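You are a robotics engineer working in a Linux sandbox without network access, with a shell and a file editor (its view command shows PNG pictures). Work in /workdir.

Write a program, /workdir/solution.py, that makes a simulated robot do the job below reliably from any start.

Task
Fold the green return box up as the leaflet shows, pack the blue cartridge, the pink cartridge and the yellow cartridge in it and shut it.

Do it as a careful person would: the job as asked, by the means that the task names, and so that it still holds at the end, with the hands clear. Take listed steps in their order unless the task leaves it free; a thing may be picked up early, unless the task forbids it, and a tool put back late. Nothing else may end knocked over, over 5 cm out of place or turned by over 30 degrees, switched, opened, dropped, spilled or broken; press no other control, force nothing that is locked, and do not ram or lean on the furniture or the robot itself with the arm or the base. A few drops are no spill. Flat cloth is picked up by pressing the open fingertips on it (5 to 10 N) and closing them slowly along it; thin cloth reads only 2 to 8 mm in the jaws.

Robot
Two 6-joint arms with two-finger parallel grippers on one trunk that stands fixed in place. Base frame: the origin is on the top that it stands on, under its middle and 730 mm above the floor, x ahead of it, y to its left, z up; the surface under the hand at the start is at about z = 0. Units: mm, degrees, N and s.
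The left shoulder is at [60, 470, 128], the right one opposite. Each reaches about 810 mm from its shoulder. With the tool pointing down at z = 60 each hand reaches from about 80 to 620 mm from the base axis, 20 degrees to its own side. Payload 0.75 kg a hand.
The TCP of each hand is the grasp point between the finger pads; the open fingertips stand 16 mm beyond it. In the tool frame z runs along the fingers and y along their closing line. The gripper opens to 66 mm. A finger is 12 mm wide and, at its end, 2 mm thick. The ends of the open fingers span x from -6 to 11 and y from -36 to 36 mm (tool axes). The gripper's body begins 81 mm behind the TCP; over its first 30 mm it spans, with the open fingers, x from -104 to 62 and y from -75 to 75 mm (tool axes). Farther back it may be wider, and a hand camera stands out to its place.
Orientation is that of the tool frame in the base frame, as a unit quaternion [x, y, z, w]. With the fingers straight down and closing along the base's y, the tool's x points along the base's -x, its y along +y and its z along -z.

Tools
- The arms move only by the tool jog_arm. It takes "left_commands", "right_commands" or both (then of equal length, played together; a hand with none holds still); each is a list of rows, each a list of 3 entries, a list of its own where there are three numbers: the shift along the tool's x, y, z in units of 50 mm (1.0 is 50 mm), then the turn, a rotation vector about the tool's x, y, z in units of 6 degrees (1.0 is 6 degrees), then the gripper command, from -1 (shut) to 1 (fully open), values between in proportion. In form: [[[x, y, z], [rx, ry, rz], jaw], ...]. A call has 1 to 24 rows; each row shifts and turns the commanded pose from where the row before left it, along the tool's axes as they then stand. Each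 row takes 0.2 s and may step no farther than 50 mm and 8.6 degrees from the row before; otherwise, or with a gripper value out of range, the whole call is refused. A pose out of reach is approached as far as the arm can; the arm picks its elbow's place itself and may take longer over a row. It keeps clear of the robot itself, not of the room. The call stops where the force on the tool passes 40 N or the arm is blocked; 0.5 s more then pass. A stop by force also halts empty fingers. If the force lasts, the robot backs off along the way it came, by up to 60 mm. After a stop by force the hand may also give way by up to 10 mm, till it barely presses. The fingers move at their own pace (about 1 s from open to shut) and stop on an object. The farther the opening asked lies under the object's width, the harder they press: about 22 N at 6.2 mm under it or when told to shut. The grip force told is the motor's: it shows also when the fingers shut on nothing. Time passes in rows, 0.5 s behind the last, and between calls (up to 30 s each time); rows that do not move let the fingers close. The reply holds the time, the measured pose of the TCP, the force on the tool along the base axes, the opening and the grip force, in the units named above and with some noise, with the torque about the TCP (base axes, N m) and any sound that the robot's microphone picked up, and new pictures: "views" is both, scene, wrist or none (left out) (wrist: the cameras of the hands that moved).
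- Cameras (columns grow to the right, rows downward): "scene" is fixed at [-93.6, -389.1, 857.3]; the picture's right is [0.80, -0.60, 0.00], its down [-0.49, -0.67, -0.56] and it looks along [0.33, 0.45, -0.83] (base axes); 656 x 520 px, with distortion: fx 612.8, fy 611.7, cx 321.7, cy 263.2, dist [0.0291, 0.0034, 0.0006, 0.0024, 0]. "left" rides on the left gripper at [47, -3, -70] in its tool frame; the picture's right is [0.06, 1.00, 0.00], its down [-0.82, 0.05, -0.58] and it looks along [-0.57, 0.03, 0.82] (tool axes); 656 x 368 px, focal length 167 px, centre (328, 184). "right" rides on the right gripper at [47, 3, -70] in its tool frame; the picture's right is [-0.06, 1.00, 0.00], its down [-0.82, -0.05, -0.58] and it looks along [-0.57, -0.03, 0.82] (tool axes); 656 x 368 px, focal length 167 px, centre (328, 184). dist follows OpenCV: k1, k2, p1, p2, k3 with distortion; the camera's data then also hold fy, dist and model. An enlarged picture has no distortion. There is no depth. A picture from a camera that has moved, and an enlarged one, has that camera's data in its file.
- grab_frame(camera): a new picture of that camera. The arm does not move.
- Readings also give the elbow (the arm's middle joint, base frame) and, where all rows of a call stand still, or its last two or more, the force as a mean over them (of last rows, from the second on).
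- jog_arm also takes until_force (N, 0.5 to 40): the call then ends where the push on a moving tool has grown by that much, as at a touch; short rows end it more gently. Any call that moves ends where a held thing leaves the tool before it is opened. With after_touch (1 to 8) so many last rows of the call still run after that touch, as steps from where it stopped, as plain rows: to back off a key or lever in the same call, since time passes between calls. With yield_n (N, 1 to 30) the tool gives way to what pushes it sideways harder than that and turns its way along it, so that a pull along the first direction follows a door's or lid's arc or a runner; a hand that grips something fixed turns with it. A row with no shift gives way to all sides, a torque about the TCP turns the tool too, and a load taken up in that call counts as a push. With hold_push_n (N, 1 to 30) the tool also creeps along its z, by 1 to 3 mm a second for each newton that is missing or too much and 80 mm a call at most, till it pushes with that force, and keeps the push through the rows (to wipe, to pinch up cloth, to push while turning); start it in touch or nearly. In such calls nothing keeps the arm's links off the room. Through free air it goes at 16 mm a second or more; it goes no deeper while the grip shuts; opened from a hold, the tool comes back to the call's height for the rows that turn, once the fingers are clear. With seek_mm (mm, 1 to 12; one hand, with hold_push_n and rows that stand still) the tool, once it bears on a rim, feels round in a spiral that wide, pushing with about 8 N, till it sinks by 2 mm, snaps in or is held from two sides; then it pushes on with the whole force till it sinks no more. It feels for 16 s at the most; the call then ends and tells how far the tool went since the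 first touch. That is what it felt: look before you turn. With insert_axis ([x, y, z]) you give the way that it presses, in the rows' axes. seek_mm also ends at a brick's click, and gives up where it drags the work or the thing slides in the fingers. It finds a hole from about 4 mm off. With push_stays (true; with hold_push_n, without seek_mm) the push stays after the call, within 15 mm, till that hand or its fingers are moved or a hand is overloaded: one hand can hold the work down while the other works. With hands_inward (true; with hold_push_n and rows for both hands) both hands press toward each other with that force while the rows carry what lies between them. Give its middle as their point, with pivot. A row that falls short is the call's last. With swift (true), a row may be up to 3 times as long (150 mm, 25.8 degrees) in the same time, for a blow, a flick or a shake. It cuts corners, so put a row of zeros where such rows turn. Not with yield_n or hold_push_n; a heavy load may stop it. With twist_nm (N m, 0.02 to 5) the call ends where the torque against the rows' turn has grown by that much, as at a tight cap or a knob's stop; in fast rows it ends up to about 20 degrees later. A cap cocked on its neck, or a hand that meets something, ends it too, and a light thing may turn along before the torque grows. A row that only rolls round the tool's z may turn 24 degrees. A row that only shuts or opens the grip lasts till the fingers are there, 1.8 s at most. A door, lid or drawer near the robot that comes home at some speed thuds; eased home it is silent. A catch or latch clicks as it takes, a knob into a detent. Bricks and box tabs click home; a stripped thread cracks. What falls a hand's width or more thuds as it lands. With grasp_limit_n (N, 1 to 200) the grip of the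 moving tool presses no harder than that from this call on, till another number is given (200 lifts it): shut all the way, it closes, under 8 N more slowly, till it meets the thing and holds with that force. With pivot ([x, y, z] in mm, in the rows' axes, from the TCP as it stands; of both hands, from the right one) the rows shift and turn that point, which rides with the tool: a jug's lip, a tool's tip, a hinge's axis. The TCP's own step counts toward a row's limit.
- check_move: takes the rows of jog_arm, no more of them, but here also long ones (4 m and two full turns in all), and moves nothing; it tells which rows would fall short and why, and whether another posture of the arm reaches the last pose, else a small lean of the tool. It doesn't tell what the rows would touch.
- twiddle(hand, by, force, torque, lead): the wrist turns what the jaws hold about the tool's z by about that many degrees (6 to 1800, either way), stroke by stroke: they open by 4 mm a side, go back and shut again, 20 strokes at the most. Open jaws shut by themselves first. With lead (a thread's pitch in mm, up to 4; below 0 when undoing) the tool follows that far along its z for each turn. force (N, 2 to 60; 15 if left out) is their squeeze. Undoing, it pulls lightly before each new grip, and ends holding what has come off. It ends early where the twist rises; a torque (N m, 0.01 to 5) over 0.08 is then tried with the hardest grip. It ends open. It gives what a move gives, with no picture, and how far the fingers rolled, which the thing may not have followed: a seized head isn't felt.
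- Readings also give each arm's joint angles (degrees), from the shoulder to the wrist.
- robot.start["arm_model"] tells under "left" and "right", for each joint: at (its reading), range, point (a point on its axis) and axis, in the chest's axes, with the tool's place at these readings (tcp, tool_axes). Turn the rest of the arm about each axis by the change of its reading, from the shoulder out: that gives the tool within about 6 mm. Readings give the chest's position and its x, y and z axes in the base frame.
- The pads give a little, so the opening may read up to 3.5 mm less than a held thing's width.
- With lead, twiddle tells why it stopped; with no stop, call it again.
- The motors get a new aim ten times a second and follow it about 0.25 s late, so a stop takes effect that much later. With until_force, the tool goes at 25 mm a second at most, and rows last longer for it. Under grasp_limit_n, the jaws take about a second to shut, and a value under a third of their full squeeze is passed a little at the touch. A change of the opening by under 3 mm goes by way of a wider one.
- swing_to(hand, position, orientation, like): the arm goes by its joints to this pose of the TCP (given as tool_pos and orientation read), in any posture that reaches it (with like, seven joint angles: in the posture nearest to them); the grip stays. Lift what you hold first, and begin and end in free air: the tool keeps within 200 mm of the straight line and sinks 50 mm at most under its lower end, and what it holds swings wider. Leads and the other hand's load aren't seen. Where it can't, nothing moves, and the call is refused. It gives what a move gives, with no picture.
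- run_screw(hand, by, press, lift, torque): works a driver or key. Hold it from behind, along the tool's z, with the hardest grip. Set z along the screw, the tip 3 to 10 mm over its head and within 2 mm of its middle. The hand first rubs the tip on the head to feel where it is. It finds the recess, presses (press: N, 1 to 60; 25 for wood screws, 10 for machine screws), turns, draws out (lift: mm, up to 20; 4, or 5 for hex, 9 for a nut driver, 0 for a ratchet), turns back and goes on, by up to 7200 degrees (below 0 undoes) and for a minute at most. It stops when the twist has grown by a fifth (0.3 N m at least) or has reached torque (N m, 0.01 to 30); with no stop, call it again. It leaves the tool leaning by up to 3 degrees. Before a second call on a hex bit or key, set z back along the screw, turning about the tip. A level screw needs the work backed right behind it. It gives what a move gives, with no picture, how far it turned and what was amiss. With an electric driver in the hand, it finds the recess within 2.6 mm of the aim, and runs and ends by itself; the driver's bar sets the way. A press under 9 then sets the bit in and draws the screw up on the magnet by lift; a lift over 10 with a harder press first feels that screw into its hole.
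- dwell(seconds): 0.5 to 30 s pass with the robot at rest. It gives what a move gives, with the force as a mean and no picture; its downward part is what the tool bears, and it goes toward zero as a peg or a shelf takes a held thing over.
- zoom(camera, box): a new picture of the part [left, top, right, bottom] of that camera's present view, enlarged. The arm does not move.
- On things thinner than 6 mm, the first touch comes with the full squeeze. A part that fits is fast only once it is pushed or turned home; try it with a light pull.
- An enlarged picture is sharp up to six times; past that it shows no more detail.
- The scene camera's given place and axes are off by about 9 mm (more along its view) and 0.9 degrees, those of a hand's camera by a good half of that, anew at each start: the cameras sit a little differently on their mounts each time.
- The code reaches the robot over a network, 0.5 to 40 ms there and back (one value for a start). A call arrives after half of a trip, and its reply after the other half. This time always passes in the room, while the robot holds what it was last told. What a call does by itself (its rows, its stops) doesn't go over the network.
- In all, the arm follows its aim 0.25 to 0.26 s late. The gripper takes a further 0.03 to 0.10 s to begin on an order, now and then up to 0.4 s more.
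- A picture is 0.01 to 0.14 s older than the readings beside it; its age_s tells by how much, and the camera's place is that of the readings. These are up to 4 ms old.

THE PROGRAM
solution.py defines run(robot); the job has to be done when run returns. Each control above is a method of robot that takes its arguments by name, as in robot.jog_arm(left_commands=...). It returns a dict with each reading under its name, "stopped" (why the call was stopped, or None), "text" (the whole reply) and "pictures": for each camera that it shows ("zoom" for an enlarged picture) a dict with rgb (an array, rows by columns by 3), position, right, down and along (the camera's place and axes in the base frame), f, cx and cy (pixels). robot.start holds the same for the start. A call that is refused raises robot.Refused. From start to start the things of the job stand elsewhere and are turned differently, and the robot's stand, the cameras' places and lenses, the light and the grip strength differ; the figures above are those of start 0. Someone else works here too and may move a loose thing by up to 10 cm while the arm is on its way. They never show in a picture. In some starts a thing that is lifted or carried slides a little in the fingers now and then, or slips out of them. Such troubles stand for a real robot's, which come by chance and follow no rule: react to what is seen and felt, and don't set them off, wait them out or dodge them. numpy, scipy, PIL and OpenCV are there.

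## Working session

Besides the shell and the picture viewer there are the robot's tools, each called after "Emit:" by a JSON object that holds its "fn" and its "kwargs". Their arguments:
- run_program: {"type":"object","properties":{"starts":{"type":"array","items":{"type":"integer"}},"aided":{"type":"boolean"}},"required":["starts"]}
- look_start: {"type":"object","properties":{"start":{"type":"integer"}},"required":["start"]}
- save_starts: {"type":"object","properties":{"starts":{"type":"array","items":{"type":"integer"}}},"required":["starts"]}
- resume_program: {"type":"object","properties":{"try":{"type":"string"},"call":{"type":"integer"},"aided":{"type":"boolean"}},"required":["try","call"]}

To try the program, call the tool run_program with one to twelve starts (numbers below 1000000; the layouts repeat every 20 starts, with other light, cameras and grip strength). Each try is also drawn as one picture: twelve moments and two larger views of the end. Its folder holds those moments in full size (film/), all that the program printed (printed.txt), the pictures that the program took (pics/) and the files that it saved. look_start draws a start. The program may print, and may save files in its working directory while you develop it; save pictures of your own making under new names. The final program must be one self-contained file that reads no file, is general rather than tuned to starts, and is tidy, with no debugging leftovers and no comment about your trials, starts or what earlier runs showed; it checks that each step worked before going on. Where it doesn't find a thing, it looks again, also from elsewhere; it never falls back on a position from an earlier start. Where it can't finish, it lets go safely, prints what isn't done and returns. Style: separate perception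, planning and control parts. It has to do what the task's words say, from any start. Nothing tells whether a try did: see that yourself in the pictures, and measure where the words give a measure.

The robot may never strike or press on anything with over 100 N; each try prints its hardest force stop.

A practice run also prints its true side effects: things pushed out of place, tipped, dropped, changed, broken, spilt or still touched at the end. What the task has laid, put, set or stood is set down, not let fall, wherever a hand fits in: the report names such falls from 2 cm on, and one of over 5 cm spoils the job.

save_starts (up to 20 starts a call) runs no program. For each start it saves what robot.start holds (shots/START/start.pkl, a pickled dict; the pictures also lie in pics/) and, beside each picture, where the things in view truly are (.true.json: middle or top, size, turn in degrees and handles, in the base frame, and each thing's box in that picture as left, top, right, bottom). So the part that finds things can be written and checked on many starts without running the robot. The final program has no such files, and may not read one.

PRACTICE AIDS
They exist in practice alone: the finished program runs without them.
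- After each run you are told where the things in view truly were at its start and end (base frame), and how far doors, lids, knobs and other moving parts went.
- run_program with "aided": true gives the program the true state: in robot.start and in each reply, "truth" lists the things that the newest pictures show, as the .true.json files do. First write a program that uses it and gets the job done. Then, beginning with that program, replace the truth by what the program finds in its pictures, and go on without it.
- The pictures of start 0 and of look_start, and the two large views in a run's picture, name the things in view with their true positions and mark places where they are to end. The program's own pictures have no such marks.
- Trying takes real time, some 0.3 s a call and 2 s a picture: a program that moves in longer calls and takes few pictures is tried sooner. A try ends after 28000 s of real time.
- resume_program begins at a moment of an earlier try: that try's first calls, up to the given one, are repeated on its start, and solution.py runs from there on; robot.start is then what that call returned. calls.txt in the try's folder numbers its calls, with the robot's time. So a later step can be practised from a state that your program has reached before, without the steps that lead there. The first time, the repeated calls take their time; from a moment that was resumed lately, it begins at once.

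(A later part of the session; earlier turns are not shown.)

```bash
cd /workdir && ls && ls src && wc -l src/* core.py dev.py f?.py && cat src/1geo.py src/2model.py
```

```text
calfit.pkl
core.py
dev.py
devhead.py
e1.py
e2.py
e3.py
e4.py
e5.py
e6.py
e7.py
e8.py
e9.py
f1.py
f2.py
f3.py
f4.py
f5.py
f6.py
f7.py
geo.py
kin.py
last
lay.py
lg
lib0.py
lib1.py
mk
mos.py
pics
runs
shots
solution.py
src
start0
t.py
t2.py
t3.py
t4.py
t5.py
t6.py
t7.py
tv1.py
v
1geo.py
2model.py
3vision.py
chain.txt
  117 src/1geo.py
  200 src/2model.py
  282 src/3vision.py
   74 src/chain.txt
  378 core.py
   60 dev.py
   53 f1.py
   23 f2.py
    7 f3.py
   33 f4.py
   42 f5.py
   18 f6.py
   45 f7.py
 1332 total
"""Folds the green return box up, packs the three cartridges in it and shuts it."""
from collections import namedtuple
from itertools import product

import cv2
import numpy as np
from scipy.optimize import least_squares
from scipy.spatial import cKDTree
from scipy.spatial.transform import Rotation

HANDS = ('left', 'right')
X, Y, UP = np.eye(3)


class Trouble(Exception):
    """A step could not be done."""


class Blocked(Trouble):
    """The robot cut a move short."""


# ---------------------------------------------------------------- geometry

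def unit(v):
    v = np.asarray(v, float)
    return v / np.linalg.norm(v)


def sind(a):
    return np.sin(np.radians(a))


def cosd(a):
    return np.cos(np.radians(a))


def rot(vector):
    return cv2.Rodrigues(np.asarray(vector, float))[0]


def rotvec(R):
    return Rotation.from_matrix(R).as_rotvec()


def pose(R=None, p=(0, 0, 0)):
    M = np.eye(4)
    if R is not None:
        M[:3, :3] = R
    M[:3, 3] = p
    return M


def inverse(M):
    return pose(M[:3, :3].T, -M[:3, :3].T @ M[:3, 3])


def apply(M, points):
    return np.asarray(points, float) @ M[:3, :3].T + M[:3, 3]


def shift(x=0.0, y=0.0, z=0.0):
    return pose(None, (x, y, z))


def turn(axis, degrees, about=(0, 0, 0)):
    R = rot(unit(axis) * np.radians(degrees))
    return pose(R, about - R @ np.asarray(about, float))


def planar(x, y, yaw):
    return shift(x, y) @ turn(UP, yaw)


def yaw_of(M):
    return np.degrees(np.arctan2(M[1, 0], M[0, 0]))


def wrap(degrees, period=360):
    return (degrees + period / 2) % period - period / 2


def nudge(values):
    """A small motion from a shift (mm) and a rotation vector (degrees)."""
    return pose(rot(np.radians(values[3:])), values[:3])


def between(A, B, s):
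    return pose(A[:3, :3] @ rot(s * rotvec(A[:3, :3].T @ B[:3, :3])), A[:3, 3] + s * (B[:3, 3] - A[:3, 3]))


def apart(A, B):
    """Distance (mm) and angle (degrees) between two poses."""
    return np.linalg.norm(A[:3, 3] - B[:3, 3]), np.degrees(np.linalg.norm(rotvec(A[:3, :3].T @ B[:3, :3])))


def nearest_rotation(columns):
    u, _, v = np.linalg.svd(columns)
    return u @ v


TIP = (2.5, 0, 16)


def lean(toward_x, toward_y):
    """A downward direction that leans by these angles toward +x and +y."""
    return unit([np.tan(np.radians(toward_x)), np.tan(np.radians(toward_y)), -1])


def tool(point, along, closing, spot=TIP):
    """The tool pose that puts its `spot` on `point`, with the fingers along `along`."""
    z = unit(along)
    y = unit(closing - z * (z @ closing))
    R = np.stack([np.cross(y, z), y, z], 1)
    return pose(R, np.asarray(point, float) - R @ np.asarray(spot, float))


# ---------------------------------------------------------------- models of the things

CARD = 3.0
Panel = namedtuple('Panel', 'parent hinge out width outline')


def cut_blank():
    """The panels of the flat blank: the floor's middle is the origin, x runs across, y toward the lid."""
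    def panel(parent, hinge, out, width, outline):
        return Panel(parent, np.array([*hinge, CARD / 2]), np.array([*out, 0.0]), width, np.array(outline, float))

    def mirrored(half):
        return half + [(-x, y) for x, y in half[::-1]]

    panels = {
        'floor': panel(None, (0, 0), (0, 1), 0, mirrored([(81.5, -61.5), (81.5, 61.5)])),
        'front': panel('floor', (0, -61.5), (0, -1), 58.2, mirrored([(83, -61.5), (83, -119.7)])),
        'top': panel('front', (0, -119.7), (0, -1), 6.6, mirrored([(79, -119.7), (79, -126.3)])),
        'inner': panel('top', (0, -126.3), (0, -1), 57.2, mirrored(
            [(79, -126.3), (76, -183.5), (64, -183.5), (63, -186.5), (29, -186.5), (28, -183.5)])),
        'back': panel('floor', (0, 61.5), (0, 1), 58.2, mirrored([(82.5, 61.5), (82.5, 119.7)])),
        'lid': panel('back', (0, 119.7), (0, 1), 112.9, mirrored(
            [(78.5, 119.7), (78.5, 126), (76.7, 126), (76.7, 225), (78.5, 225), (78.5, 232.6)])),
        'flap': panel('lid', (0, 232.6), (0, 1), 49, mirrored([(73, 232.6), (61, 281.6)])),
    }
    side = [(81.5, -58.3), (140.5, -58.3), (140.5, 58.3), (81.5, 58.3)]
    ear = [(84.5, 58.3), (138.5, 58.3), (138.5, 97), (128.5, 117.3), (84.5, 117.3)]
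    wing = [(76.7, 126), (86, 126.5), (98, 134), (110, 149), (127, 180), (127, 205), (78.5, 225), (76.7, 225)]
    for hand, s in (('right', 1), ('left', -1)):
        panels[hand + ' side'] = panel('floor', (81.5 * s, 20), (s, 0), 59, np.multiply(side, (s, 1)))
        panels[hand + ' wing'] = panel('lid', (76.7 * s, 192), (s, 0), 50.3, np.multiply(wing, (s, 1)))
        for end, e in (('back', 1), ('front', -1)):
            panels[f'{hand} {end} ear'] = panel(hand + ' side', (81.5 * s, 58.3 * e), (0, e), 59,
                                                np.multiply(ear, (s, e)))
    return panels


PANELS = cut_blank()
NAMES = list(PANELS)
SIDES = ('right side', 'left side')
WINGS = ('right wing', 'left wing')
EARS = ('right back ear', 'left back ear', 'right front ear', 'left front ear')
ROLL = ('front', 'top', 'inner')


class Card:
    """The blank as a raster of panel numbers, and as points on its faces and along its edges."""
    CORNER = np.array([-150.0, -200.0])

    def __init__(self):
        self.raster = np.full((1000, 600), -1, np.int16)
        for number, panel in enumerate(PANELS.values()):
            cv2.fillPoly(self.raster, [np.round((panel.outline - self.CORNER) * 32).astype(np.int32)], number, shift=4)
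        grid = np.array(list(product(np.arange(-135, 140, 15), np.arange(-180, 280, 15))), float)
        self.face_points = grid[self.panel_at(grid) >= 0]
        self.face_panels = self.panel_at(self.face_points)
        rows = []
        for number, (name, panel) in enumerate(PANELS.items()):
            joined = [i for i, other in enumerate(NAMES) if other == panel.parent or PANELS[other].parent == name]
            for a, b in zip(panel.outline, np.roll(panel.outline, -1, 0)):
                normal = unit([b[1] - a[1], a[0] - b[0]])
                if self.panel_at((a + b) / 2 + 1.2 * normal) == number:
                    normal = -normal
                count = int(np.linalg.norm(b - a) / 3)
                for k in range(count):
                    point = a + (b - a) * (k + 0.5) / count
                    rows.append([number, *point, *normal, self.panel_at(point + 0.8 * normal) not in joined])
        rows = np.array(rows, float)
        self.edge_panels, self.edge_points = rows[:, 0].astype(int), rows[:, 1:3]
        self.edge_normals, self.edge_cut = rows[:, 3:5], rows[:, 5] > 0

    def panel_at(self, points):
        cells = np.round((np.clip(points, (-149, -199), (149, 299)) - self.CORNER) * 2).astype(int)
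        return self.raster[cells[..., 1], cells[..., 0]]


BLANK = Card()


def placed(frames, panels, points, heights=CARD / 2):
    """Where points of the flat blank lie once their panels have these frames."""
    flat = np.column_stack([points, np.broadcast_to(heights, len(points))])
    return np.einsum('nij,nj->ni', frames[panels, :3, :3], flat) + frames[panels, :3, 3]


class Box:
    """Where the box lies and how far each crease is folded."""

    def __init__(self, place, angles=None):
        self.pose = place
        self.angles = {**dict.fromkeys(NAMES, 0.0), **(angles or {})}

    def __getitem__(self, name):
        return self.angles[name]

    def folded(self, angles):
        return Box(self.pose, {**self.angles, **angles})

    def moved(self, place):
        return Box(place, self.angles)

    def frames(self):
        frames = {}
        for name, panel in PANELS.items():
            frames[name] = self.pose if panel.parent is None else \
                frames[panel.parent] @ turn(np.cross(panel.out, UP), self.angles[name], panel.hinge)
        return np.array(list(frames.values()))

    def surface(self):
        return placed(self.frames(), BLANK.face_panels, BLANK.face_points)

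    def outline(self):
        return placed(self.frames(), BLANK.edge_panels[::4], BLANK.edge_points[::4])


CARTRIDGE = np.array([66.0, 39.0, 16.0])
COLOURS = ('blue', 'pink', 'yellow')
LEAFLET_WIDTH, LEAFLET_HEIGHT, LEAFLET_LEAN = 420.0, 303.0, 28.0


def on_leaflet(spots):
    """Points of the sheet in the frame of its lower edge's middle; x runs away from the reader."""
    across, up = np.asarray(spots, float).T
    return np.column_stack([up * sind(LEAFLET_LEAN), -across, up * cosd(LEAFLET_LEAN)])


class Chain:
    """Kinematics of one arm, and how its soft joints trail their command."""
    USED = [0, 1, 3, 4, 5, 6]
    COMPLIANCE = np.radians([0.62, 0.165, 0.165, 0.78, 0.6, 1.5])
    FRICTION = np.radians([0.30, 0.24, 0.47, 0.18, 0.16, 0.33])
    FRICTION_PER_NM = np.radians([0, 0.07, 0, 0, 0, 0])
    MASSES = np.array([0, 0.8, 0.32, 0.41, 0.12, 0.6])

    def __init__(self, start, hand):
        model = start['arm_model'][hand]
        chest = np.array([0, 0, round(start['chest position'][2])])
        self.at = np.radians(model['at'])[self.USED]
        self.limits = np.radians(model['range'])[self.USED]
        self.points = np.array(model['point'])[self.USED] + chest
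        self.axes = np.array([unit(model['axis'][i]) for i in self.USED])
        self.home = pose(nearest_rotation(np.array(model['tool_axes']).T), model['tcp'] + chest)
        self.shoulder = self.points[1]

    def links(self, q):
        """The tool pose and each joint's point and axis."""
        R, p = np.eye(3), np.zeros(3)
        points, axes = np.empty((6, 3)), np.empty((6, 3))
        for i in range(6):
            points[i], axes[i] = R @ self.points[i] + p, R @ self.axes[i]
            step = rot(self.axes[i] * (q[i] - self.at[i]))
            R = R @ step
            p = points[i] - R @ self.points[i]
        return pose(R, p) @ self.home, points, axes

    def forward(self, q):
        return self.links(q)[0]

    def solve(self, target, q):
        """Joint angles near q for this pose, or None if it is out of reach."""
        q = np.array(q, float)
        for _ in range(40):
            M, points, axes = self.links(q)
            error = np.r_[target[:3, 3] - M[:3, 3], 200 * rotvec(target[:3, :3] @ M[:3, :3].T)]
            if np.abs(error).max() < 0.02:
                return q
            J = np.r_[np.cross(axes, M[:3, 3] - points).T, 200 * axes.T]
            step = np.linalg.solve(J.T @ J + 4 * np.eye(6), J.T @ error)
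            q += step * min(1, 0.4 / np.abs(step).max())
        return None

    def posture(self, target):
        """The elbow-up joint angles for this pose, or None."""
        wrist = apply(target, (0, 0, -200)) - self.shoulder
        home = self.points[4] - self.shoulder
        q = np.radians([0, 20, 85, 0, 75, 0])
        q[0] = self.at[0] + self.axes[0, 2] * np.radians(wrap(np.degrees(
            np.arctan2(wrist[1], wrist[0]) - np.arctan2(home[1], home[0]))))
        roll = self.forward(q)[:3, :3].T @ target[:3, :3]
        q[5] = np.arctan2(roll[1, 0] - roll[0, 1], roll[0, 0] + roll[1, 1]) * np.sign(self.axes[5] @ self.home[:3, 2])
        q = self.solve(target, q)
        if q is None:
            return None
        q[[3, 5]] = np.radians(wrap(np.degrees(q[[3, 5]])))
        return q if self.allows(q) else None

    def allows(self, q, margin=3.0):
        margin = np.radians([margin, margin, margin + 12, margin, margin, margin])
        return q is not None and np.all(q > self.limits[:, 0] + margin) and np.all(q < self.limits[:, 1] - margin)

    def loading(self, q, push):
        """How far the command must lead to bear the weight and push with the fingertips; and the dead band."""
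        M, points, axes = self.links(q)
        centres = np.r_[(points[:-1] + points[1:]) / 2, [apply(M, (-15, 0, -100))]]
        weight = np.array([axes[j] @ np.cross(self.MASSES[j:] @ (centres[j:] - points[j]), -9.81e-3 * UP)
                           for j in range(6)])
        torque = np.cross(axes, apply(M, TIP) - points) @ push / 1000 - weight
        return self.COMPLIANCE * torque, self.FRICTION + self.FRICTION_PER_NM * np.abs(torque)
```

```bash
cd /workdir && cat src/3vision.py && cat tv1.py
```

```text
# ---------------------------------------------------------------- perception

def camera_pose(picture):
    axes = np.stack([picture['right'], picture['down'], picture['along']], 1)
    return pose(nearest_rotation(axes), picture['position'])


class View:
    """A picture, the pose of its camera, and which pixels are green (1), bare (-1) or hidden by something (0)."""

    def __init__(self, picture, camera):
        self.camera = camera
        self.focal = np.array([picture['f'], picture.get('fy', picture['f'])])
        self.centre = np.array([picture['cx'], picture['cy']]) - 0.5
        rgb = np.ascontiguousarray(picture['rgb'], np.uint8)
        if 'dist' in picture:
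            lens = np.array([[self.focal[0], 0, self.centre[0]], [0, self.focal[1], self.centre[1]], [0, 0, 1]])
            rgb = cv2.undistort(rgb, lens, np.asarray(picture['dist'], float))
        self.rgb = cv2.GaussianBlur(rgb.astype(np.float32), (0, 0), 0.6)
        red, green, blue = cv2.split(self.rgb)
        tint = np.minimum((green - red) / (green + red + 10), (green - blue) / (green + blue + 10) + 0.05)
        value = self.rgb.max(2)
        bright = np.percentile(value[tint < 0.08], 85) if (tint < 0.08).any() else 128
        self.green = tint - 0.085
        covered = (self.green < 0) & ((value < 0.4 * bright) | (blue > 1.15 * red) | (self.rgb.min(2) < 0.45 * value))
        covered = cv2.morphologyEx(covered.astype(np.uint8), cv2.MORPH_OPEN, np.ones((5, 5)))
        self.hidden = cv2.dilate(covered, np.ones((5, 5))).astype(np.float32)
        self.kind = np.where(self.green > 0, 1, self.hidden - 1).astype(np.float32)

    def project(self, points, camera=None):
        camera = self.camera if camera is None else camera
        local = (points - camera[:3, 3]) @ camera[:3, :3]
        return local[..., :2] / np.maximum(local[..., 2:], 1e-3) * self.focal + self.centre

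    def rays(self, pixels):
        return np.column_stack([(pixels - self.centre) / self.focal, np.ones(len(pixels))]) @ self.camera[:3, :3].T

    def on_level(self, pixels, height):
        rays = self.rays(pixels)
        return self.camera[:3, 3] + rays * ((height - self.camera[2, 3]) / np.minimum(rays[:, 2:], -1e-3))

    @staticmethod
    def sample(image, pixels, outside=0.0):
        """The image's values at these pixels."""
        if not pixels.size:
            return np.zeros(pixels.shape[:-1], np.float32)
        grid = np.clip(pixels, -9, 9999).astype(np.float32).reshape(len(pixels), -1, 2)
        return cv2.remap(image, grid, None, cv2.INTER_LINEAR, borderValue=outside).reshape(pixels.shape[:-1])


def sweep_poses(views, images, points, weights, xs, ys, yaws):
    """The planar pose at which the weighted points meet the highest values in the images, and that mean value."""
    shifts = np.array(list(product(xs, ys, [0])), np.float32)
    best = (-np.inf, None)
    for yaw in yaws:
        cloud = apply(turn(UP, yaw), points).astype(np.float32) + shifts[:, None]
        scores = sum(view.sample(image, view.project(cloud, view.camera.astype(np.float32))) @ weights
                     for view, image in zip(views, images))
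        if scores.max() > best[0]:
            best = (scores.max(), planar(*shifts[scores.argmax(), :2], yaw))
    return best[1], best[0] / weights[weights > 0].sum()


def search_pose(views, images, points, weights, near, reach, swing, step=12):
    """Coarse to fine search within `reach` mm and `swing` degrees of a planar pose."""
    pitch = step / 2
    while True:
        offsets = np.arange(-int(reach / step), int(reach / step) + 1) * step
        yaws = yaw_of(near) + np.arange(-int(swing / pitch), int(swing / pitch) + 1) * pitch
        blurred = [cv2.GaussianBlur(image, (0, 0), step / 5) for image in images]
        near, score = sweep_poses(views, blurred, points, weights, near[0, 3] + offsets, near[1, 3] + offsets, yaws)
        if step <= 3:
            return near, score
        reach, swing, step, pitch = 1.5 * step, min(swing, 1.5 * pitch), step / 2, pitch / 2


def search_box(box, views, reach, swing, step=12):
    """Where the box, folded as it is, covers most green and least bare top."""
    model = box.moved(np.eye(4))
    points = np.r_[model.surface()[::3], model.outline()[::2]]
    place, score = search_pose(views, [view.kind for view in views], points, np.ones(len(points), np.float32),
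                               box.pose, reach, swing, step)
    return box.moved(place), score


def find_leaflet(views):
    """The frame of the leaflet's lower edge, from the grid of green drawings on it; None if it is not in view."""
    big = [(u + a, 51 + b) for u in (-103, 103) for a in (-18, 0, 18) for b in (-20, 0, 20)]
    small = [(u + a, v) for u in (-151, -50, 50, 151) for v in (140, 225) for a in (-12, 12)]
    blank = list(product((-190, -170, -30, 0, 30, 55, 155, 185), (20, 50, 80))) + \
        list(product((-203, -101, 0, 101, 203), (110, 143, 188, 260))) + list(product((-103, 103), (2, 100)))
    weights = np.r_[np.ones(len(big + small)), -1.2 * np.ones(len(blank))].astype(np.float32)
    images = [(view.green > -0.01).astype(np.float32) for view in views]
    place, score = search_pose(views, images, on_leaflet(big + small + blank), weights, planar(470, 150, 0), 420, 30)
    return place if score > 0.35 else None


Edges = namedtuple('Edges', 'panels points heights pixels normals')


def first_hits(frames, eye, rays):
    """How far along each ray the nearest panel lies, in lengths of the ray."""
    nearest = np.full(len(rays), np.inf)
    for number, frame in enumerate(frames):
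        origin, ways = (eye - frame[:3, 3]) @ frame[:3, :3], rays @ frame[:3, :3]
        far = ((CARD if origin[2] > CARD / 2 else 0) - origin[2]) / np.where(ways[:, 2] == 0, 1e-9, ways[:, 2])
        hit = (far > 0) & (BLANK.panel_at(origin[:2] + far[:, None] * ways[:, :2]) == number)
        nearest[hit] = np.minimum(nearest[hit], far[hit])
    return nearest


def expected_edges(box, view):
    """The edge points of the box at which the picture should turn from green to something else."""
    frames, eye = box.frames(), view.camera[:3, 3]
    panels, points, outward = BLANK.edge_panels, BLANK.edge_points, BLANK.edge_normals
    eyes = np.einsum('nij,ni->nj', frames[:, :3, :3], eye - frames[:, :3, 3])[panels]
    heights = np.where(eyes[:, 2] > CARD / 2, CARD, 0)
    spots, inside = (placed(frames, panels, points - inset * outward, heights) for inset in (0, 1.5))
    pixels = view.project(spots)
    along = view.project(placed(frames, panels, points + outward[:, ::-1] * (1, -1), heights)) - pixels
    normals = along[:, ::-1] * (1, -1) / np.maximum(np.linalg.norm(along, axis=1, keepdims=True), 1e-6)
    depth = ((pixels - view.project(inside)) * normals).sum(1)
    normals *= np.sign(depth)[:, None]
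    rim = ((view.project(placed(frames, panels, points, CARD - heights)) - pixels) * normals).sum(1)
    keep = (view.sample(view.hidden, pixels, 1.0) < 0.5) & (np.abs(depth) > 0.12)
    index = np.flatnonzero(keep)
    distance = np.linalg.norm(inside[index] - eye, axis=1)
    seen = (1 - first_hits(frames, eye, inside[index] - eye)) * distance < 1.5
    free = np.isinf(first_hits(frames, eye, view.rays(pixels[index] + 2.5 * normals[index])))
    cut, rim = BLANK.edge_cut[index], rim[index]
    index = index[seen & ((free & (cut | (rim < 0.5))) | (cut & (rim > 1.0)))]
    return Edges(panels[index], points[index], heights[index], pixels[index], normals[index])


def edge_offsets(view, edges, reach):
    """How far along its normal each edge shows in the picture (pixels); NaN where it does not."""
    steps = np.arange(-reach, reach + 0.1, 0.5)
    lines = edges.pixels[:, None] + steps[:, None] * edges.normals[:, None]
    green, hidden = view.sample(view.green, lines), view.sample(view.hidden, lines, 1.0)
    ends = (green[:, :-1] > 0) & (green[:, 1:] <= 0) & (hidden[:, 1:] < 0.5)
    offsets = np.where(ends, steps[:-1] + 0.5 * green[:, :-1] / np.maximum(green[:, :-1] - green[:, 1:], 1e-6), np.inf)
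    offsets = offsets[np.arange(len(offsets)), np.abs(offsets).argmin(1)]
    return np.where(np.isfinite(offsets), offsets, np.nan)


def matched_edges(box, view, reach):
    """The expected edges that show, each with the pixel where it does."""
    edges = expected_edges(box, view)
    offsets = edge_offsets(view, edges, reach)
    edges = edges._replace(pixels=edges.pixels + offsets[:, None] * edges.normals)
    return Edges(*(part[np.isfinite(offsets)] for part in edges))


def misfit(view, edges, frames, camera):
    pixels = view.project(placed(frames, edges.panels, edges.points, edges.heights), camera)
    return ((pixels - edges.pixels) * edges.normals).sum(1)


def softened(errors, scale):
    """Residuals whose squares grow only slowly past `scale`."""
    return np.sign(errors) * scale * np.sqrt(np.log1p((errors / scale) ** 2))


def support(box, views, panels=NAMES):
    """How many edge points of these panels show where they should, and how many points speak against them."""
    numbers = [NAMES.index(name) for name in panels]
    found = missing = 0.0
    for view in views:
        edges = expected_edges(box, view)
        offsets = edge_offsets(view, edges, 3)[np.isin(edges.panels, numbers)]
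        fits = np.nan_to_num(np.exp(-(offsets / 2.2) ** 4))
        faces = view.project(box.surface()[np.isin(BLANK.face_panels, numbers)])
        found += fits.sum()
        missing += (1 - fits).sum() + 3 * (view.sample(view.kind, faces) < -0.9).sum()
    return found, missing


def carried_by(name):
    """A panel and all that hang on it."""
    return [name] + [far for child in NAMES if PANELS[child].parent == name for far in carried_by(child)]


def scan_crease(box, views, name, low, high):
    """The box with this crease at the angle that the pictures bear out best."""
    def score(angle):
        found, missing = support(box.folded({name: angle}), views, carried_by(name))
        return found - 0.4 * missing - 0.04 * abs(angle - box[name])
    return box.folded({name: max(np.arange(low, high + 1, 3.0), key=score)})


def refine_box(box, views, doubts, reaches=(9, 6, 4, 2.5, 2.5)):
    """Fit the box's pose and the creases in `doubts` (name: degrees) to the edges; also how sure each value is."""
    spread = np.r_[8, 8, 4, 1.0, 0.4, list(doubts.values())]

    def model(values):
        return Box(box.pose @ planar(*values[:3]), {**box.angles, **{
            name: box[name] + change for name, change in zip(doubts, values[5:])}})

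    def residuals(scaled):
        values = scaled * spread
        frames = shift(z=values[3]) @ model(values).frames()
        errors = [misfit(view, edges, frames, view.camera) + values[4] for view, edges in zip(views, matches)]
        return np.r_[softened(np.concatenate(errors), reach / 3) / 1.5, scaled]

    scaled = np.zeros(len(spread))
    for reach in reaches:
        matches = [matched_edges(model(scaled * spread), view, reach) for view in views]
        result = least_squares(residuals, scaled, max_nfev=5)
        scaled = result.x
    errors = np.sqrt(np.diag(np.linalg.inv(result.jac.T @ result.jac))) * spread
    return model(scaled * spread), {'place': np.hypot(*errors[:2]), 'yaw': errors[2], **dict(zip(doubts, errors[5:]))}


def aim_camera(box, view):
    """Put the view's camera where the picture fits the flat blank; the matched edges, or None if too few show."""
    found, _ = search_box(box, [view], 36, 9, step=6)
    start = box.pose @ inverse(found.pose) @ view.camera
    frames, values = box.frames(), np.zeros(6)
    for reach in (12, 9, 6, 4, 3, 2, 2):
        view.camera = start @ nudge(values)
        edges = matched_edges(box, view, reach)
        values = least_squares(lambda v: np.r_[softened(misfit(view, edges, frames, start @ nudge(v)), reach / 3),
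                                               v / (12, 12, 12, 3, 3, 3)], values, max_nfev=6).x
    view.camera = start @ nudge(values)
    found, missing = support(box, [view])
    return matched_edges(box, view, 2) if found > 70 and found > 1.3 * missing else None


def calibrate(box, shots):
    """From pictures of the flat blank (arm, joint angles, view, edges): its pose, and per arm the errors of the
    joint readings and of the camera's mount."""
    spread = np.r_[30, 30, 10, 0.4, np.tile([1.2, 1.2, 1.2, 1.5, 1.5, 2.5, 6, 6, 6, 0.6, 0.6, 0.6], 2)]

    def unpack(scaled):
        values = scaled * spread
        return box.moved(box.pose @ planar(*values[:3])), values[3], dict(zip(HANDS, values[4:].reshape(2, 12)))

    def errors(scaled):
        found, fringe, arms = unpack(scaled)
        frames = found.frames()
        return [misfit(view, edges, frames, arm.chain.forward(joints + np.radians(arms[arm.hand][:6])) @
                       arm.mount @ nudge(arms[arm.hand][6:])) + fringe for arm, joints, view, edges in shots]

    scaled = np.zeros(len(spread))
    for scale in (20, 3, 1):
        scaled = least_squares(lambda v: np.r_[softened(np.concatenate(errors(v)), scale) / 3, v], scaled,
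                               max_nfev=12).x
    found, _, arms = unpack(scaled)
    return found, arms, [np.median(np.abs(error)) for error in errors(scaled)]


HUES = {'blue': 205, 'pink': 325, 'yellow': 47}
BEARINGS = np.array([(cosd(a), sind(a)) for a in range(0, 360, 10)])


def cartridge_sightings(view, colour):
    """Each patch of this colour with the cartridge that fits its outline best: (misfit in mm, pose, size)."""
    hue, saturation, value = cv2.split(cv2.cvtColor(view.rgb, cv2.COLOR_RGB2HSV))
    mask = ((np.abs(wrap(hue - HUES[colour])) < 20) & (saturation > 0.55) & (value > 35)).astype(np.uint8)
    count, labels = cv2.connectedComponents(cv2.dilate(mask, np.ones((7, 7))))
    sightings = []
    for label in range(1, count):
        pixels = np.argwhere((labels == label) & (mask > 0))[:, ::-1].astype(float)
        if len(pixels) < 25:
            continue
        (x, y), (a, b), yaw = cv2.minAreaRect(view.on_level(pixels, 10)[:, :2].astype(np.float32))
        if not (20 < max(a, b) < 170 and -80 < x < 640 and abs(y) < 520):
            continue
        reach = (pixels @ BEARINGS.T).max(0) + 0.5
        scale = np.linalg.norm(view.camera[:3, 3] - (x, y, 0)) / view.focal[0]
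        for size, handicap in ((CARTRIDGE, 0.0), (CARTRIDGE[[0, 2, 1]], 0.6), (CARTRIDGE[[1, 2, 0]], 0.9)):
            corners = np.array(list(product((-0.5, 0.5), (-0.5, 0.5), (0, 1)))) * size

            def errors(v):
                return ((view.project(apply(planar(*v[:3]), corners)) @ BEARINGS.T).max(0) - reach) * scale - v[3]
            fits = [least_squares(lambda v: np.r_[errors(v), 2 * v[3]], [x, y, yaw + quarter, 0], max_nfev=15)
                    for quarter in (0, 90)]
            best = min(fits, key=lambda fit: fit.cost)
            sightings.append((np.sqrt(np.mean(best.fun ** 2)) + handicap, planar(*best.x[:3]), size))
    return sorted(sightings, key=lambda sighting: sighting[0])


import pickle,json,glob,time,sys
for f in('1geo','2model','3vision'): exec(open(f'src/{f}.py').read())
np.set_printoptions(precision=1,suppress=True)
for s in sys.argv[1:]:
    T={t['name']:t for f in glob.glob(f'shots/{s}/pics/*.true.json') for t in json.load(open(f))['things']}
    st=pickle.load(open(f'shots/{s}/start.pkl','rb'));t0=time.time()
    V=[View(p,camera_pose(p)) for p in st['pictures'].values()]
    b,sc=search_box(Box(planar(220,150,0)),V,260,180,24);t1=time.time()
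    t=T['green return box'];o=f"{s} box {b.pose[:2,3]-t['centre'][:2]} {wrap(yaw_of(b.pose)-t['yaw']):.0f} s{sc:.2f} {t1-t0:.1f}s"
    L=find_leaflet(V);t=T.get('leaflet');t2=time.time()
    if L is None: o+=' leaf None'
    elif t: o+=f" leaf {apply(L,(96.5,0,0))[:2]-t['centre'][:2]} {yaw_of(L)-t['yaw']-90:.0f}"
    else: o+=f" leaf? {L[:2,3]}"
    o+=f' {t2-t1:.1f}s'
    for c in COLOURS:
        S=cartridge_sightings(V[0],c);t=T[c+' cartridge']
        o+=f" {c[0]}:"+(f"{S[0][0]:.1f}{(S[0][1][:2,3]-t['centre'][:2]).round()}{wrap(yaw_of(S[0][1])-t['yaw'],180):.0f}{'' if S[0][2][2]==16 else 'X'}" if S else '-')
    print(o)
```

```bash
cd /workdir && cat core.py dev.py
```

```text
import numpy as np
import cv2
from scipy.optimize import least_squares
from scipy.spatial import cKDTree
from scipy.spatial.transform import Rotation

HANDS = ('left', 'right')
UP = np.array([0.0, 0.0, 1.0])


class Trouble(Exception):
    """A step could not be done."""


# ---------------------------------------------------------------- geometry

def unit(v):
    v = np.asarray(v, float)
    return v / np.linalg.norm(v)


def sind(a):
    return np.sin(np.radians(a))


def cosd(a):
    return np.cos(np.radians(a))


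def rot(vector):
    return cv2.Rodrigues(np.asarray(vector, float))[0]


def rotvec(R):
    return Rotation.from_matrix(R).as_rotvec()


def pose(R=None, p=(0, 0, 0)):
    M = np.eye(4)
    if R is not None:
        M[:3, :3] = R
    M[:3, 3] = p
    return M


def inverse(M):
    return pose(M[:3, :3].T, -M[:3, :3].T @ M[:3, 3])


def apply(M, points):
    return np.asarray(points, float) @ M[:3, :3].T + M[:3, 3]


def shift(x=0.0, y=0.0, z=0.0):
    return pose(None, (x, y, z))


def turn(axis, degrees, about=(0, 0, 0)):
    R = rot(unit(axis) * np.radians(degrees))
    return pose(R, about - R @ np.asarray(about, float))


def planar(x, y, yaw):
    return shift(x, y) @ turn(UP, yaw)


def yaw_of(M):
    return np.degrees(np.arctan2(M[1, 0], M[0, 0]))


def wrap(degrees, period=360):
    return (degrees + period / 2) % period - period / 2


def between(A, B, s):
    return pose(A[:3, :3] @ rot(s * rotvec(A[:3, :3].T @ B[:3, :3])), A[:3, 3] + s * (B[:3, 3] - A[:3, 3]))


def apart(A, B):
    """Distance (mm) and angle (degrees) between two poses."""
    return np.linalg.norm(A[:3, 3] - B[:3, 3]), np.degrees(np.linalg.norm(rotvec(A[:3, :3].T @ B[:3, :3])))


def nearest_rotation(columns):
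    u, _, v = np.linalg.svd(columns)
    return u @ v


TIP = (2.5, 0, 16)


def lean(toward_x, toward_y):
    """A downward direction that leans by these angles toward +x and +y."""
    return unit([np.tan(np.radians(toward_x)), np.tan(np.radians(toward_y)), -1])


def tool(point, along, closing, spot=TIP):
    """The tool pose that puts its `spot` on `point`, with the fingers along `along`."""
    z = unit(along)
    y = unit(closing - z * (z @ closing))
    R = np.stack([np.cross(y, z), y, z], 1)
    return pose(R, point - R @ np.asarray(spot, float))


# ---------------------------------------------------------------- arm model

class Chain:
    """Kinematics of one arm, and how its soft joints trail their command."""
    USED = [0, 1, 3, 4, 5, 6]
    COMPLIANCE = np.radians([0.62, 0.165, 0.165, 0.78, 0.6, 1.5])
    FRICTION = np.radians([0.30, 0.24, 0.47, 0.18, 0.16, 0.33])
    FRICTION_PER_NM = np.radians([0, 0.07, 0, 0, 0, 0])
    MASSES = np.array([0, 0.8, 0.32, 0.41, 0.12, 0.6])

    def __init__(self, start, hand):
        model = start['arm_model'][hand]
        chest = np.array([0, 0, round(start['chest position'][2])])
        self.at = np.radians(model['at'])[self.USED]
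        self.limits = np.radians(model['range'])[self.USED]
        self.points = np.array(model['point'])[self.USED] + chest
        self.axes = np.array([unit(model['axis'][i]) for i in self.USED])
        self.home = pose(nearest_rotation(np.array(model['tool_axes']).T), model['tcp'] + chest)
        self.shoulder = self.points[1]

    def links(self, q):
        """The tool pose and each joint's point and axis."""
        R, p = np.eye(3), np.zeros(3)
        points, axes = np.empty((6, 3)), np.empty((6, 3))
        for i in range(6):
            points[i], axes[i] = R @ self.points[i] + p, R @ self.axes[i]
            step = rot(self.axes[i] * (q[i] - self.at[i]))
            R = R @ step
            p = points[i] - R @ self.points[i]
        return pose(R, p) @ self.home, points, axes

    def forward(self, q):
        return self.links(q)[0]

    def solve(self, target, q):
        """Joint angles near q for this pose, or None if it is out of reach."""
        q = np.array(q, float)
        for _ in range(40):
            M, points, axes = self.links(q)
            error = np.r_[target[:3, 3] - M[:3, 3], 200 * rotvec(target[:3, :3] @ M[:3, :3].T)]
            if np.abs(error).max() < 0.02:
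                return q
            J = np.r_[np.cross(axes, M[:3, 3] - points).T, 200 * axes.T]
            step = np.linalg.solve(J.T @ J + 4 * np.eye(6), J.T @ error)
            q += step * min(1, 0.4 / np.abs(step).max())
        return None

    def posture(self, target):
        """The elbow-up joint angles for this pose, or None."""
        wrist = apply(target, (0, 0, -200)) - self.shoulder
        home = self.points[4] - self.shoulder
        q = np.radians([0, 20, 85, 0, 75, 0])
        q[0] = self.at[0] + self.axes[0, 2] * np.radians(wrap(np.degrees(
            np.arctan2(wrist[1], wrist[0]) - np.arctan2(home[1], home[0]))))
        roll = self.forward(q)[:3, :3].T @ target[:3, :3]
        q[5] = np.arctan2(roll[1, 0] - roll[0, 1], roll[0, 0] + roll[1, 1]) * np.sign(self.axes[5] @ self.home[:3, 2])
        q = self.solve(target, q)
        if q is None:
            return None
        q[[3, 5]] = np.radians(wrap(np.degrees(q[[3, 5]])))
        return q if self.allows(q) else None

    def allows(self, q, margin=3.0):
        margin = np.radians([margin, margin, margin + 12, margin, margin, margin])
        return q is not None and np.all(q > self.limits[:, 0] + margin) and np.all(q < self.limits[:, 1] - margin)

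    def loading(self, q, push):
        """How far the command must lead to bear the weight and push with the fingertips; and the dead band."""
        M, points, axes = self.links(q)
        centres = np.r_[(points[:-1] + points[1:]) / 2, [apply(M, (-15, 0, -100))]]
        weight = np.array([axes[j] @ np.cross(self.MASSES[j:] @ (centres[j:] - points[j]), -9.81e-3 * UP)
                           for j in range(6)])
        torque = np.cross(axes, apply(M, TIP) - points) @ push / 1000 - weight
        return self.COMPLIANCE * torque, self.FRICTION + self.FRICTION_PER_NM * np.abs(torque)


class Arm:
    """What is known of one arm: its calibration, its goal and the command that the robot holds."""

    def __init__(self, start, hand):
        self.hand = hand
        self.chain = Chain(start, hand)
        self.offsets = np.zeros(6)
        self.opening = 66.0
        self.read(start)
        self.restart()

    def read(self, reply):
        self.reading = pose(Rotation.from_quat(reply[self.hand + '_orientation']).as_matrix(),
                            reply[self.hand + '_tool_pos'])
        joints = np.radians(reply[self.hand + '_joint angles'])[Chain.USED]
        solved = self.chain.solve(self.reading, joints)
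        self.measured = joints if solved is None else solved
        self.force = np.array(reply[self.hand + '_contact_force'])
        self.width = reply[self.hand + '_gripper_width']

    def restart(self):
        """Take up the state in which the robot's command is the measured pose."""
        self.command = self.reading
        self.q = self.measured.copy()
        self.aim = self.q.copy()
        self.play = np.zeros(6)
        self.trim = np.zeros(6)
        self.push = np.zeros(3)

    def anchor(self):
        """Work out afresh, from where the arm has come to rest in free air, which command the robot holds."""
        lead, band = self.chain.loading(self.measured, np.zeros(3))
        self.command = self.chain.forward(self.measured + lead + self.play * band)
        self.trim = np.zeros(6)

    @property
    def goal(self):
        return self.chain.forward(self.q + self.offsets)

    @property
    def actual(self):
        return self.chain.forward(self.measured + self.offsets)

    @property
    def miss(self):
        """From where the fingertips are to where they should be."""
        return apply(self.goal, TIP) - apply(self.actual, TIP)

    def joints_along(self, poses):
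        q, path = self.q + self.offsets, []
        for target in poses:
            q = self.chain.solve(target, q)
            if not self.chain.allows(q):
                raise Trouble(f'the {self.hand} arm cannot reach {np.round(target[:3, 3])}')
            path.append(q - self.offsets)
        return path

    def command_for(self, q, push):
        """Take q as the next goal; the pose to command, with sag, friction and the push allowed for."""
        lead, band = self.chain.loading(q, push)
        self.play = np.clip(self.play + 3 * (q + lead - self.aim) / band, -1, 1)
        self.q, self.aim, self.push = q, q + lead, push
        return self.chain.forward(self.aim + self.play * band + self.trim)


# ---------------------------------------------------------------- control

class Hands:
    """Moves the two arms."""

    def __init__(self, robot):
        self.robot = robot
        self.arms = {hand: Arm(robot.start, hand) for hand in HANDS}
        self.reply = robot.start

    def __getitem__(self, hand):
        return self.arms[hand]

    def take(self, reply):
        self.reply = reply
        for arm in self.arms.values():
            arm.read(reply)

    def send(self, commands, **options):
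        """Play commanded poses; False if the robot cut them short."""
        count = len(next(iter(commands.values())))
        for first in range(0, count, 24):
            rows = {}
            for hand, poses in commands.items():
                arm = self[hand]
                rows[hand + '_commands'] = []
                for M in poses[first:first + 24]:
                    step = inverse(arm.command) @ M
                    rows[hand + '_commands'].append([(step[:3, 3] / 50).tolist(),
                                                     (np.degrees(rotvec(step[:3, :3])) / 6).tolist(),
                                                     float(arm.opening / 33 - 1)])
                    arm.command = M
            self.take(self.robot.jog_arm(**rows, **options))
            if self.reply['stopped'] or 'short' in self.reply['text']:
                print('  CUT', self.reply['stopped'], [l[60:160] for l in self.reply['text'].split('\n') if 'short' in l])  # DEV
                for hand in HANDS if self.reply['stopped'] else commands:
                    self[hand].restart()
                return False
        return True

    def follow(self, paths, push=None, **options):
        """Play joint paths of equal length while each hand's push goes over to the one given."""
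        commands = {}
        for hand, path in paths.items():
            arm = self[hand]
            before = arm.push
            after = before if push is None or hand not in push else np.asarray(push[hand], float)
            commands[hand] = []
            last = arm.command
            for i, q in enumerate(path):
                M = arm.command_for(q, before + (after - before) * (i + 1) / len(path))
                commands[hand].append((last, M))
                last = M
        rows = {hand: [] for hand in paths}
        for steps in zip(*commands.values()):
            parts = int(max(max(d / 48, a / 8.3) for d, a in (apart(*step) for step in steps))) + 1
            for hand, (A, B) in zip(paths, steps):
                rows[hand] += [between(A, B, (k + 1) / parts) for k in range(parts)]
        return self.send(rows, **options)

    def move(self, step=20, angle=5, rows=1, push=None, free=False, options=None, **ways):
        """Move the hands named in straight lines through their poses; `free` says that nothing is touched."""
        ways = {hand: [self[hand].goal] + (way if isinstance(way, list) else [way]) for hand, way in ways.items()}
        poses = {hand: [] for hand in ways}
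        for legs in zip(*(zip(way[:-1], way[1:]) for way in ways.values())):
            parts = max(rows, int(max(max(d / step, a / angle) for d, a in (apart(*leg) for leg in legs))) + 1)
            for hand, (A, B) in zip(ways, legs):
                poses[hand] += [between(A, B, (k + 1) / parts) for k in range(parts)]
        done = self.follow({hand: self[hand].joints_along(poses[hand]) for hand in ways}, push, **(options or {}))
        if done and free:
            for hand in ways:
                arm = self[hand]
                arm.trim += 0.35 * (arm.q - arm.measured)
        return done

    def swing(self, **targets):
        """Take the hands named to their poses by their joints, through free air."""
        ends = {}
        for hand, target in targets.items():
            q = self[hand].chain.posture(target)
            if q is None:
                raise Trouble(f'the {hand} arm cannot reach {np.round(target[:3, 3])}')
            ends[hand] = q - self[hand].offsets
        pace = np.radians([4, 4, 5, 7, 7, 7.5])
        parts = int(max(np.abs((q - self[hand].q) / pace).max() for hand, q in ends.items())) + 2
        done = self.follow({hand: list(np.linspace(self[hand].q, q, parts + 1)[1:]) for hand, q in ends.items()})
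        for hand in ends:
            arm = self[hand]
            if done and (np.linalg.norm(arm.miss) > 6 or np.abs(arm.trim).max() > np.radians(1.2)):
                print('  ANCHOR', hand, arm.miss, np.degrees(arm.trim))  # DEV
                arm.anchor()
                self.follow({hand: [arm.q] * 2})
        return done

    def settle(self, *hands, within=1.0):
        """Correct what the joints' friction has left, till the fingertips are at their goal."""
        for _ in range(4):
            commands = {}
            for hand in hands:
                arm = self[hand]
                if np.linalg.norm(arm.miss) < within:
                    continue
                error = arm.q - arm.measured
                band = arm.chain.loading(arm.q, arm.push)[1]
                wrong = np.abs(error) > np.radians(0.07)
                same = wrong & (error * arm.play > 0)
                arm.trim += np.where(same, 0.9 * error, 0)
                arm.play = np.where(wrong & ~same, 0.75 * np.sign(error), arm.play)
                commands[hand] = [arm.chain.forward(arm.aim + arm.play * band + arm.trim)] * 2
            if not commands or not self.send(commands):
                return

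    def press(self, hand, force, travel=25):
        """Push with this force (base axes) and go on along it till the fingertips bear on something."""
        arm = self[hand]
        way = unit(force)
        start = apply(arm.goal, TIP)
        for _ in range(8):
            before = apply(arm.actual, TIP)
            if not self.follow({hand: [arm.q] * 3}, {hand: force}):
                return False
            ahead = -arm.miss @ way
            arm.q = arm.joints_along([pose(None, ahead * way) @ arm.goal])[0]
            if abs(ahead) < 0.8 and np.linalg.norm(apply(arm.actual, TIP) - before) < 1.5:
                return True
            if (apply(arm.goal, TIP) - start) @ way > travel:
                break
        return False

    def grip(self, hand, opening, **options):
        arm = self[hand]
        arm.opening = opening
        return self.send({hand: [arm.command] * 2}, **options)
import pickle,builtins
np.set_printoptions(precision=1,suppress=True,linewidth=200)
_log=open('log.txt','w');_txt=open('texts.txt','w')
def print(*a,**k): builtins.print(*a,**k,file=_log);_log.flush()
class Counted:
    def __init__(s,robot,n): s._r=robot;s.n=n;s.start=robot.start;s.Refused=robot.Refused
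    def __getattr__(s,k):
        f=getattr(s._r,k)
        def g(**kw):
            s.n+=1;r=f(**kw)
            _txt.write(f'--{s.n} {k} '+' / '.join(l for l in r.get('text','').split('\n') if not l.startswith(('left_','right_','chest','clock','truth')))[:700]+'\n');_txt.flush()
            o=[l[:150] for l in r.get('text','').split('\n') if 'sound' in l or 'heard' in l or 'click' in l or 'thud' in l]
            if o: print('  #',s.n,o)
            return r
        return g
def truth_line(r):
    o=[]
    for t in r.get('truth',[]):
        n=t['name']
        if n=='green return box': o.insert(0,f"box{t['centre']} yaw{t['yaw']} tilt{t['tilt']}")
        elif 'now' in t and n.startswith('green'): o.append(''.join(w[0] for w in n[17:].split()).upper()+f"={t['now']:.0f}")
    return '    '+' '.join(o[:1]+sorted(o[1:]))
def boxT(r):
    b=next((t for t in r['truth'] if t['name']=='green return box'),None)
    return None if b is None else planar(b['centre'][0],b['centre'][1],b['yaw'])
def ang(r,name): return next((t['now'] for t in r.get('truth',[]) if t['name']=='green return box '+name),None)
def phases(robot,steps,resume=None,upto=None):
    if resume:
        n,state=pickle.load(open(f'/workdir/runs/{resume[0]}/{resume[1]}.ck','rb'));rb=Counted(robot,n);rb.start={**state['st'],**robot.start};c=X(rb,state)
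        steps=steps[[f.__name__ for f in steps].index(resume[1])+1:]
    else: rb=Counted(robot,0);c=X(rb,None)
    for f in steps:
        try: f(c)
        except Trouble as e: print('TROUBLE',e);c.see();return
        pickle.dump((rb.n,c.state()),open(f.__name__+'.ck','wb'));print('CK',f.__name__,rb.n,'t',c.reply['clock'])
        if f.__name__==upto: break
class X(Hands):
    def __init__(s,robot,state):
        Hands.__init__(s,robot)
        if state:
            s.B=state['B'];s.st=state['st']
            for h in HANDS: s[h].__dict__.update(state['a'][h])
        else:
            s.B=boxT(s.reply);s.st={k:v for k,v in s.reply.items() if k not in('pictures','truth')}
            s['left'].offsets=np.radians([0.28,-0.05,0.11,-1.13,-0.18,1.5]);s['right'].offsets=np.radians([-0.19,0.12,-0.44,-0.08,1.04,-2.5])
    def send(s,*a,**k):
        ok=Hands.send(s,*a,**k);s.cuts=getattr(s,'cuts',0)+(not ok)
        if s.cuts>5: raise Trouble('cuts')
        return ok
    def state(s): return dict(a={h:{k:v for k,v in s[h].__dict__.items() if k!='chain'} for h in HANDS},B=s.B,st=s.st)
    def bt(s,p,z,y,spot=TIP): return s.B@tool(p,z,y,spot)
    def bv(s,v): return s.B[:3,:3]@v
    def see(s,cam='scene',upd=True):
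        r=s.robot.grab_frame(camera=cam);print(truth_line(r));B=boxT(r)
        if upd and B is not None: s.B=B
        return r
    def sh(s,tag,h):
        a=s[h];R=s.B[:3,:3].T
        print(tag,h[0],'#%d'%s.robot.n,'tip',apply(inverse(s.B)@a.actual,TIP),'err',-R@a.miss,'F',R@a.force,a.width)
DOWN=[0,0,-1]
```

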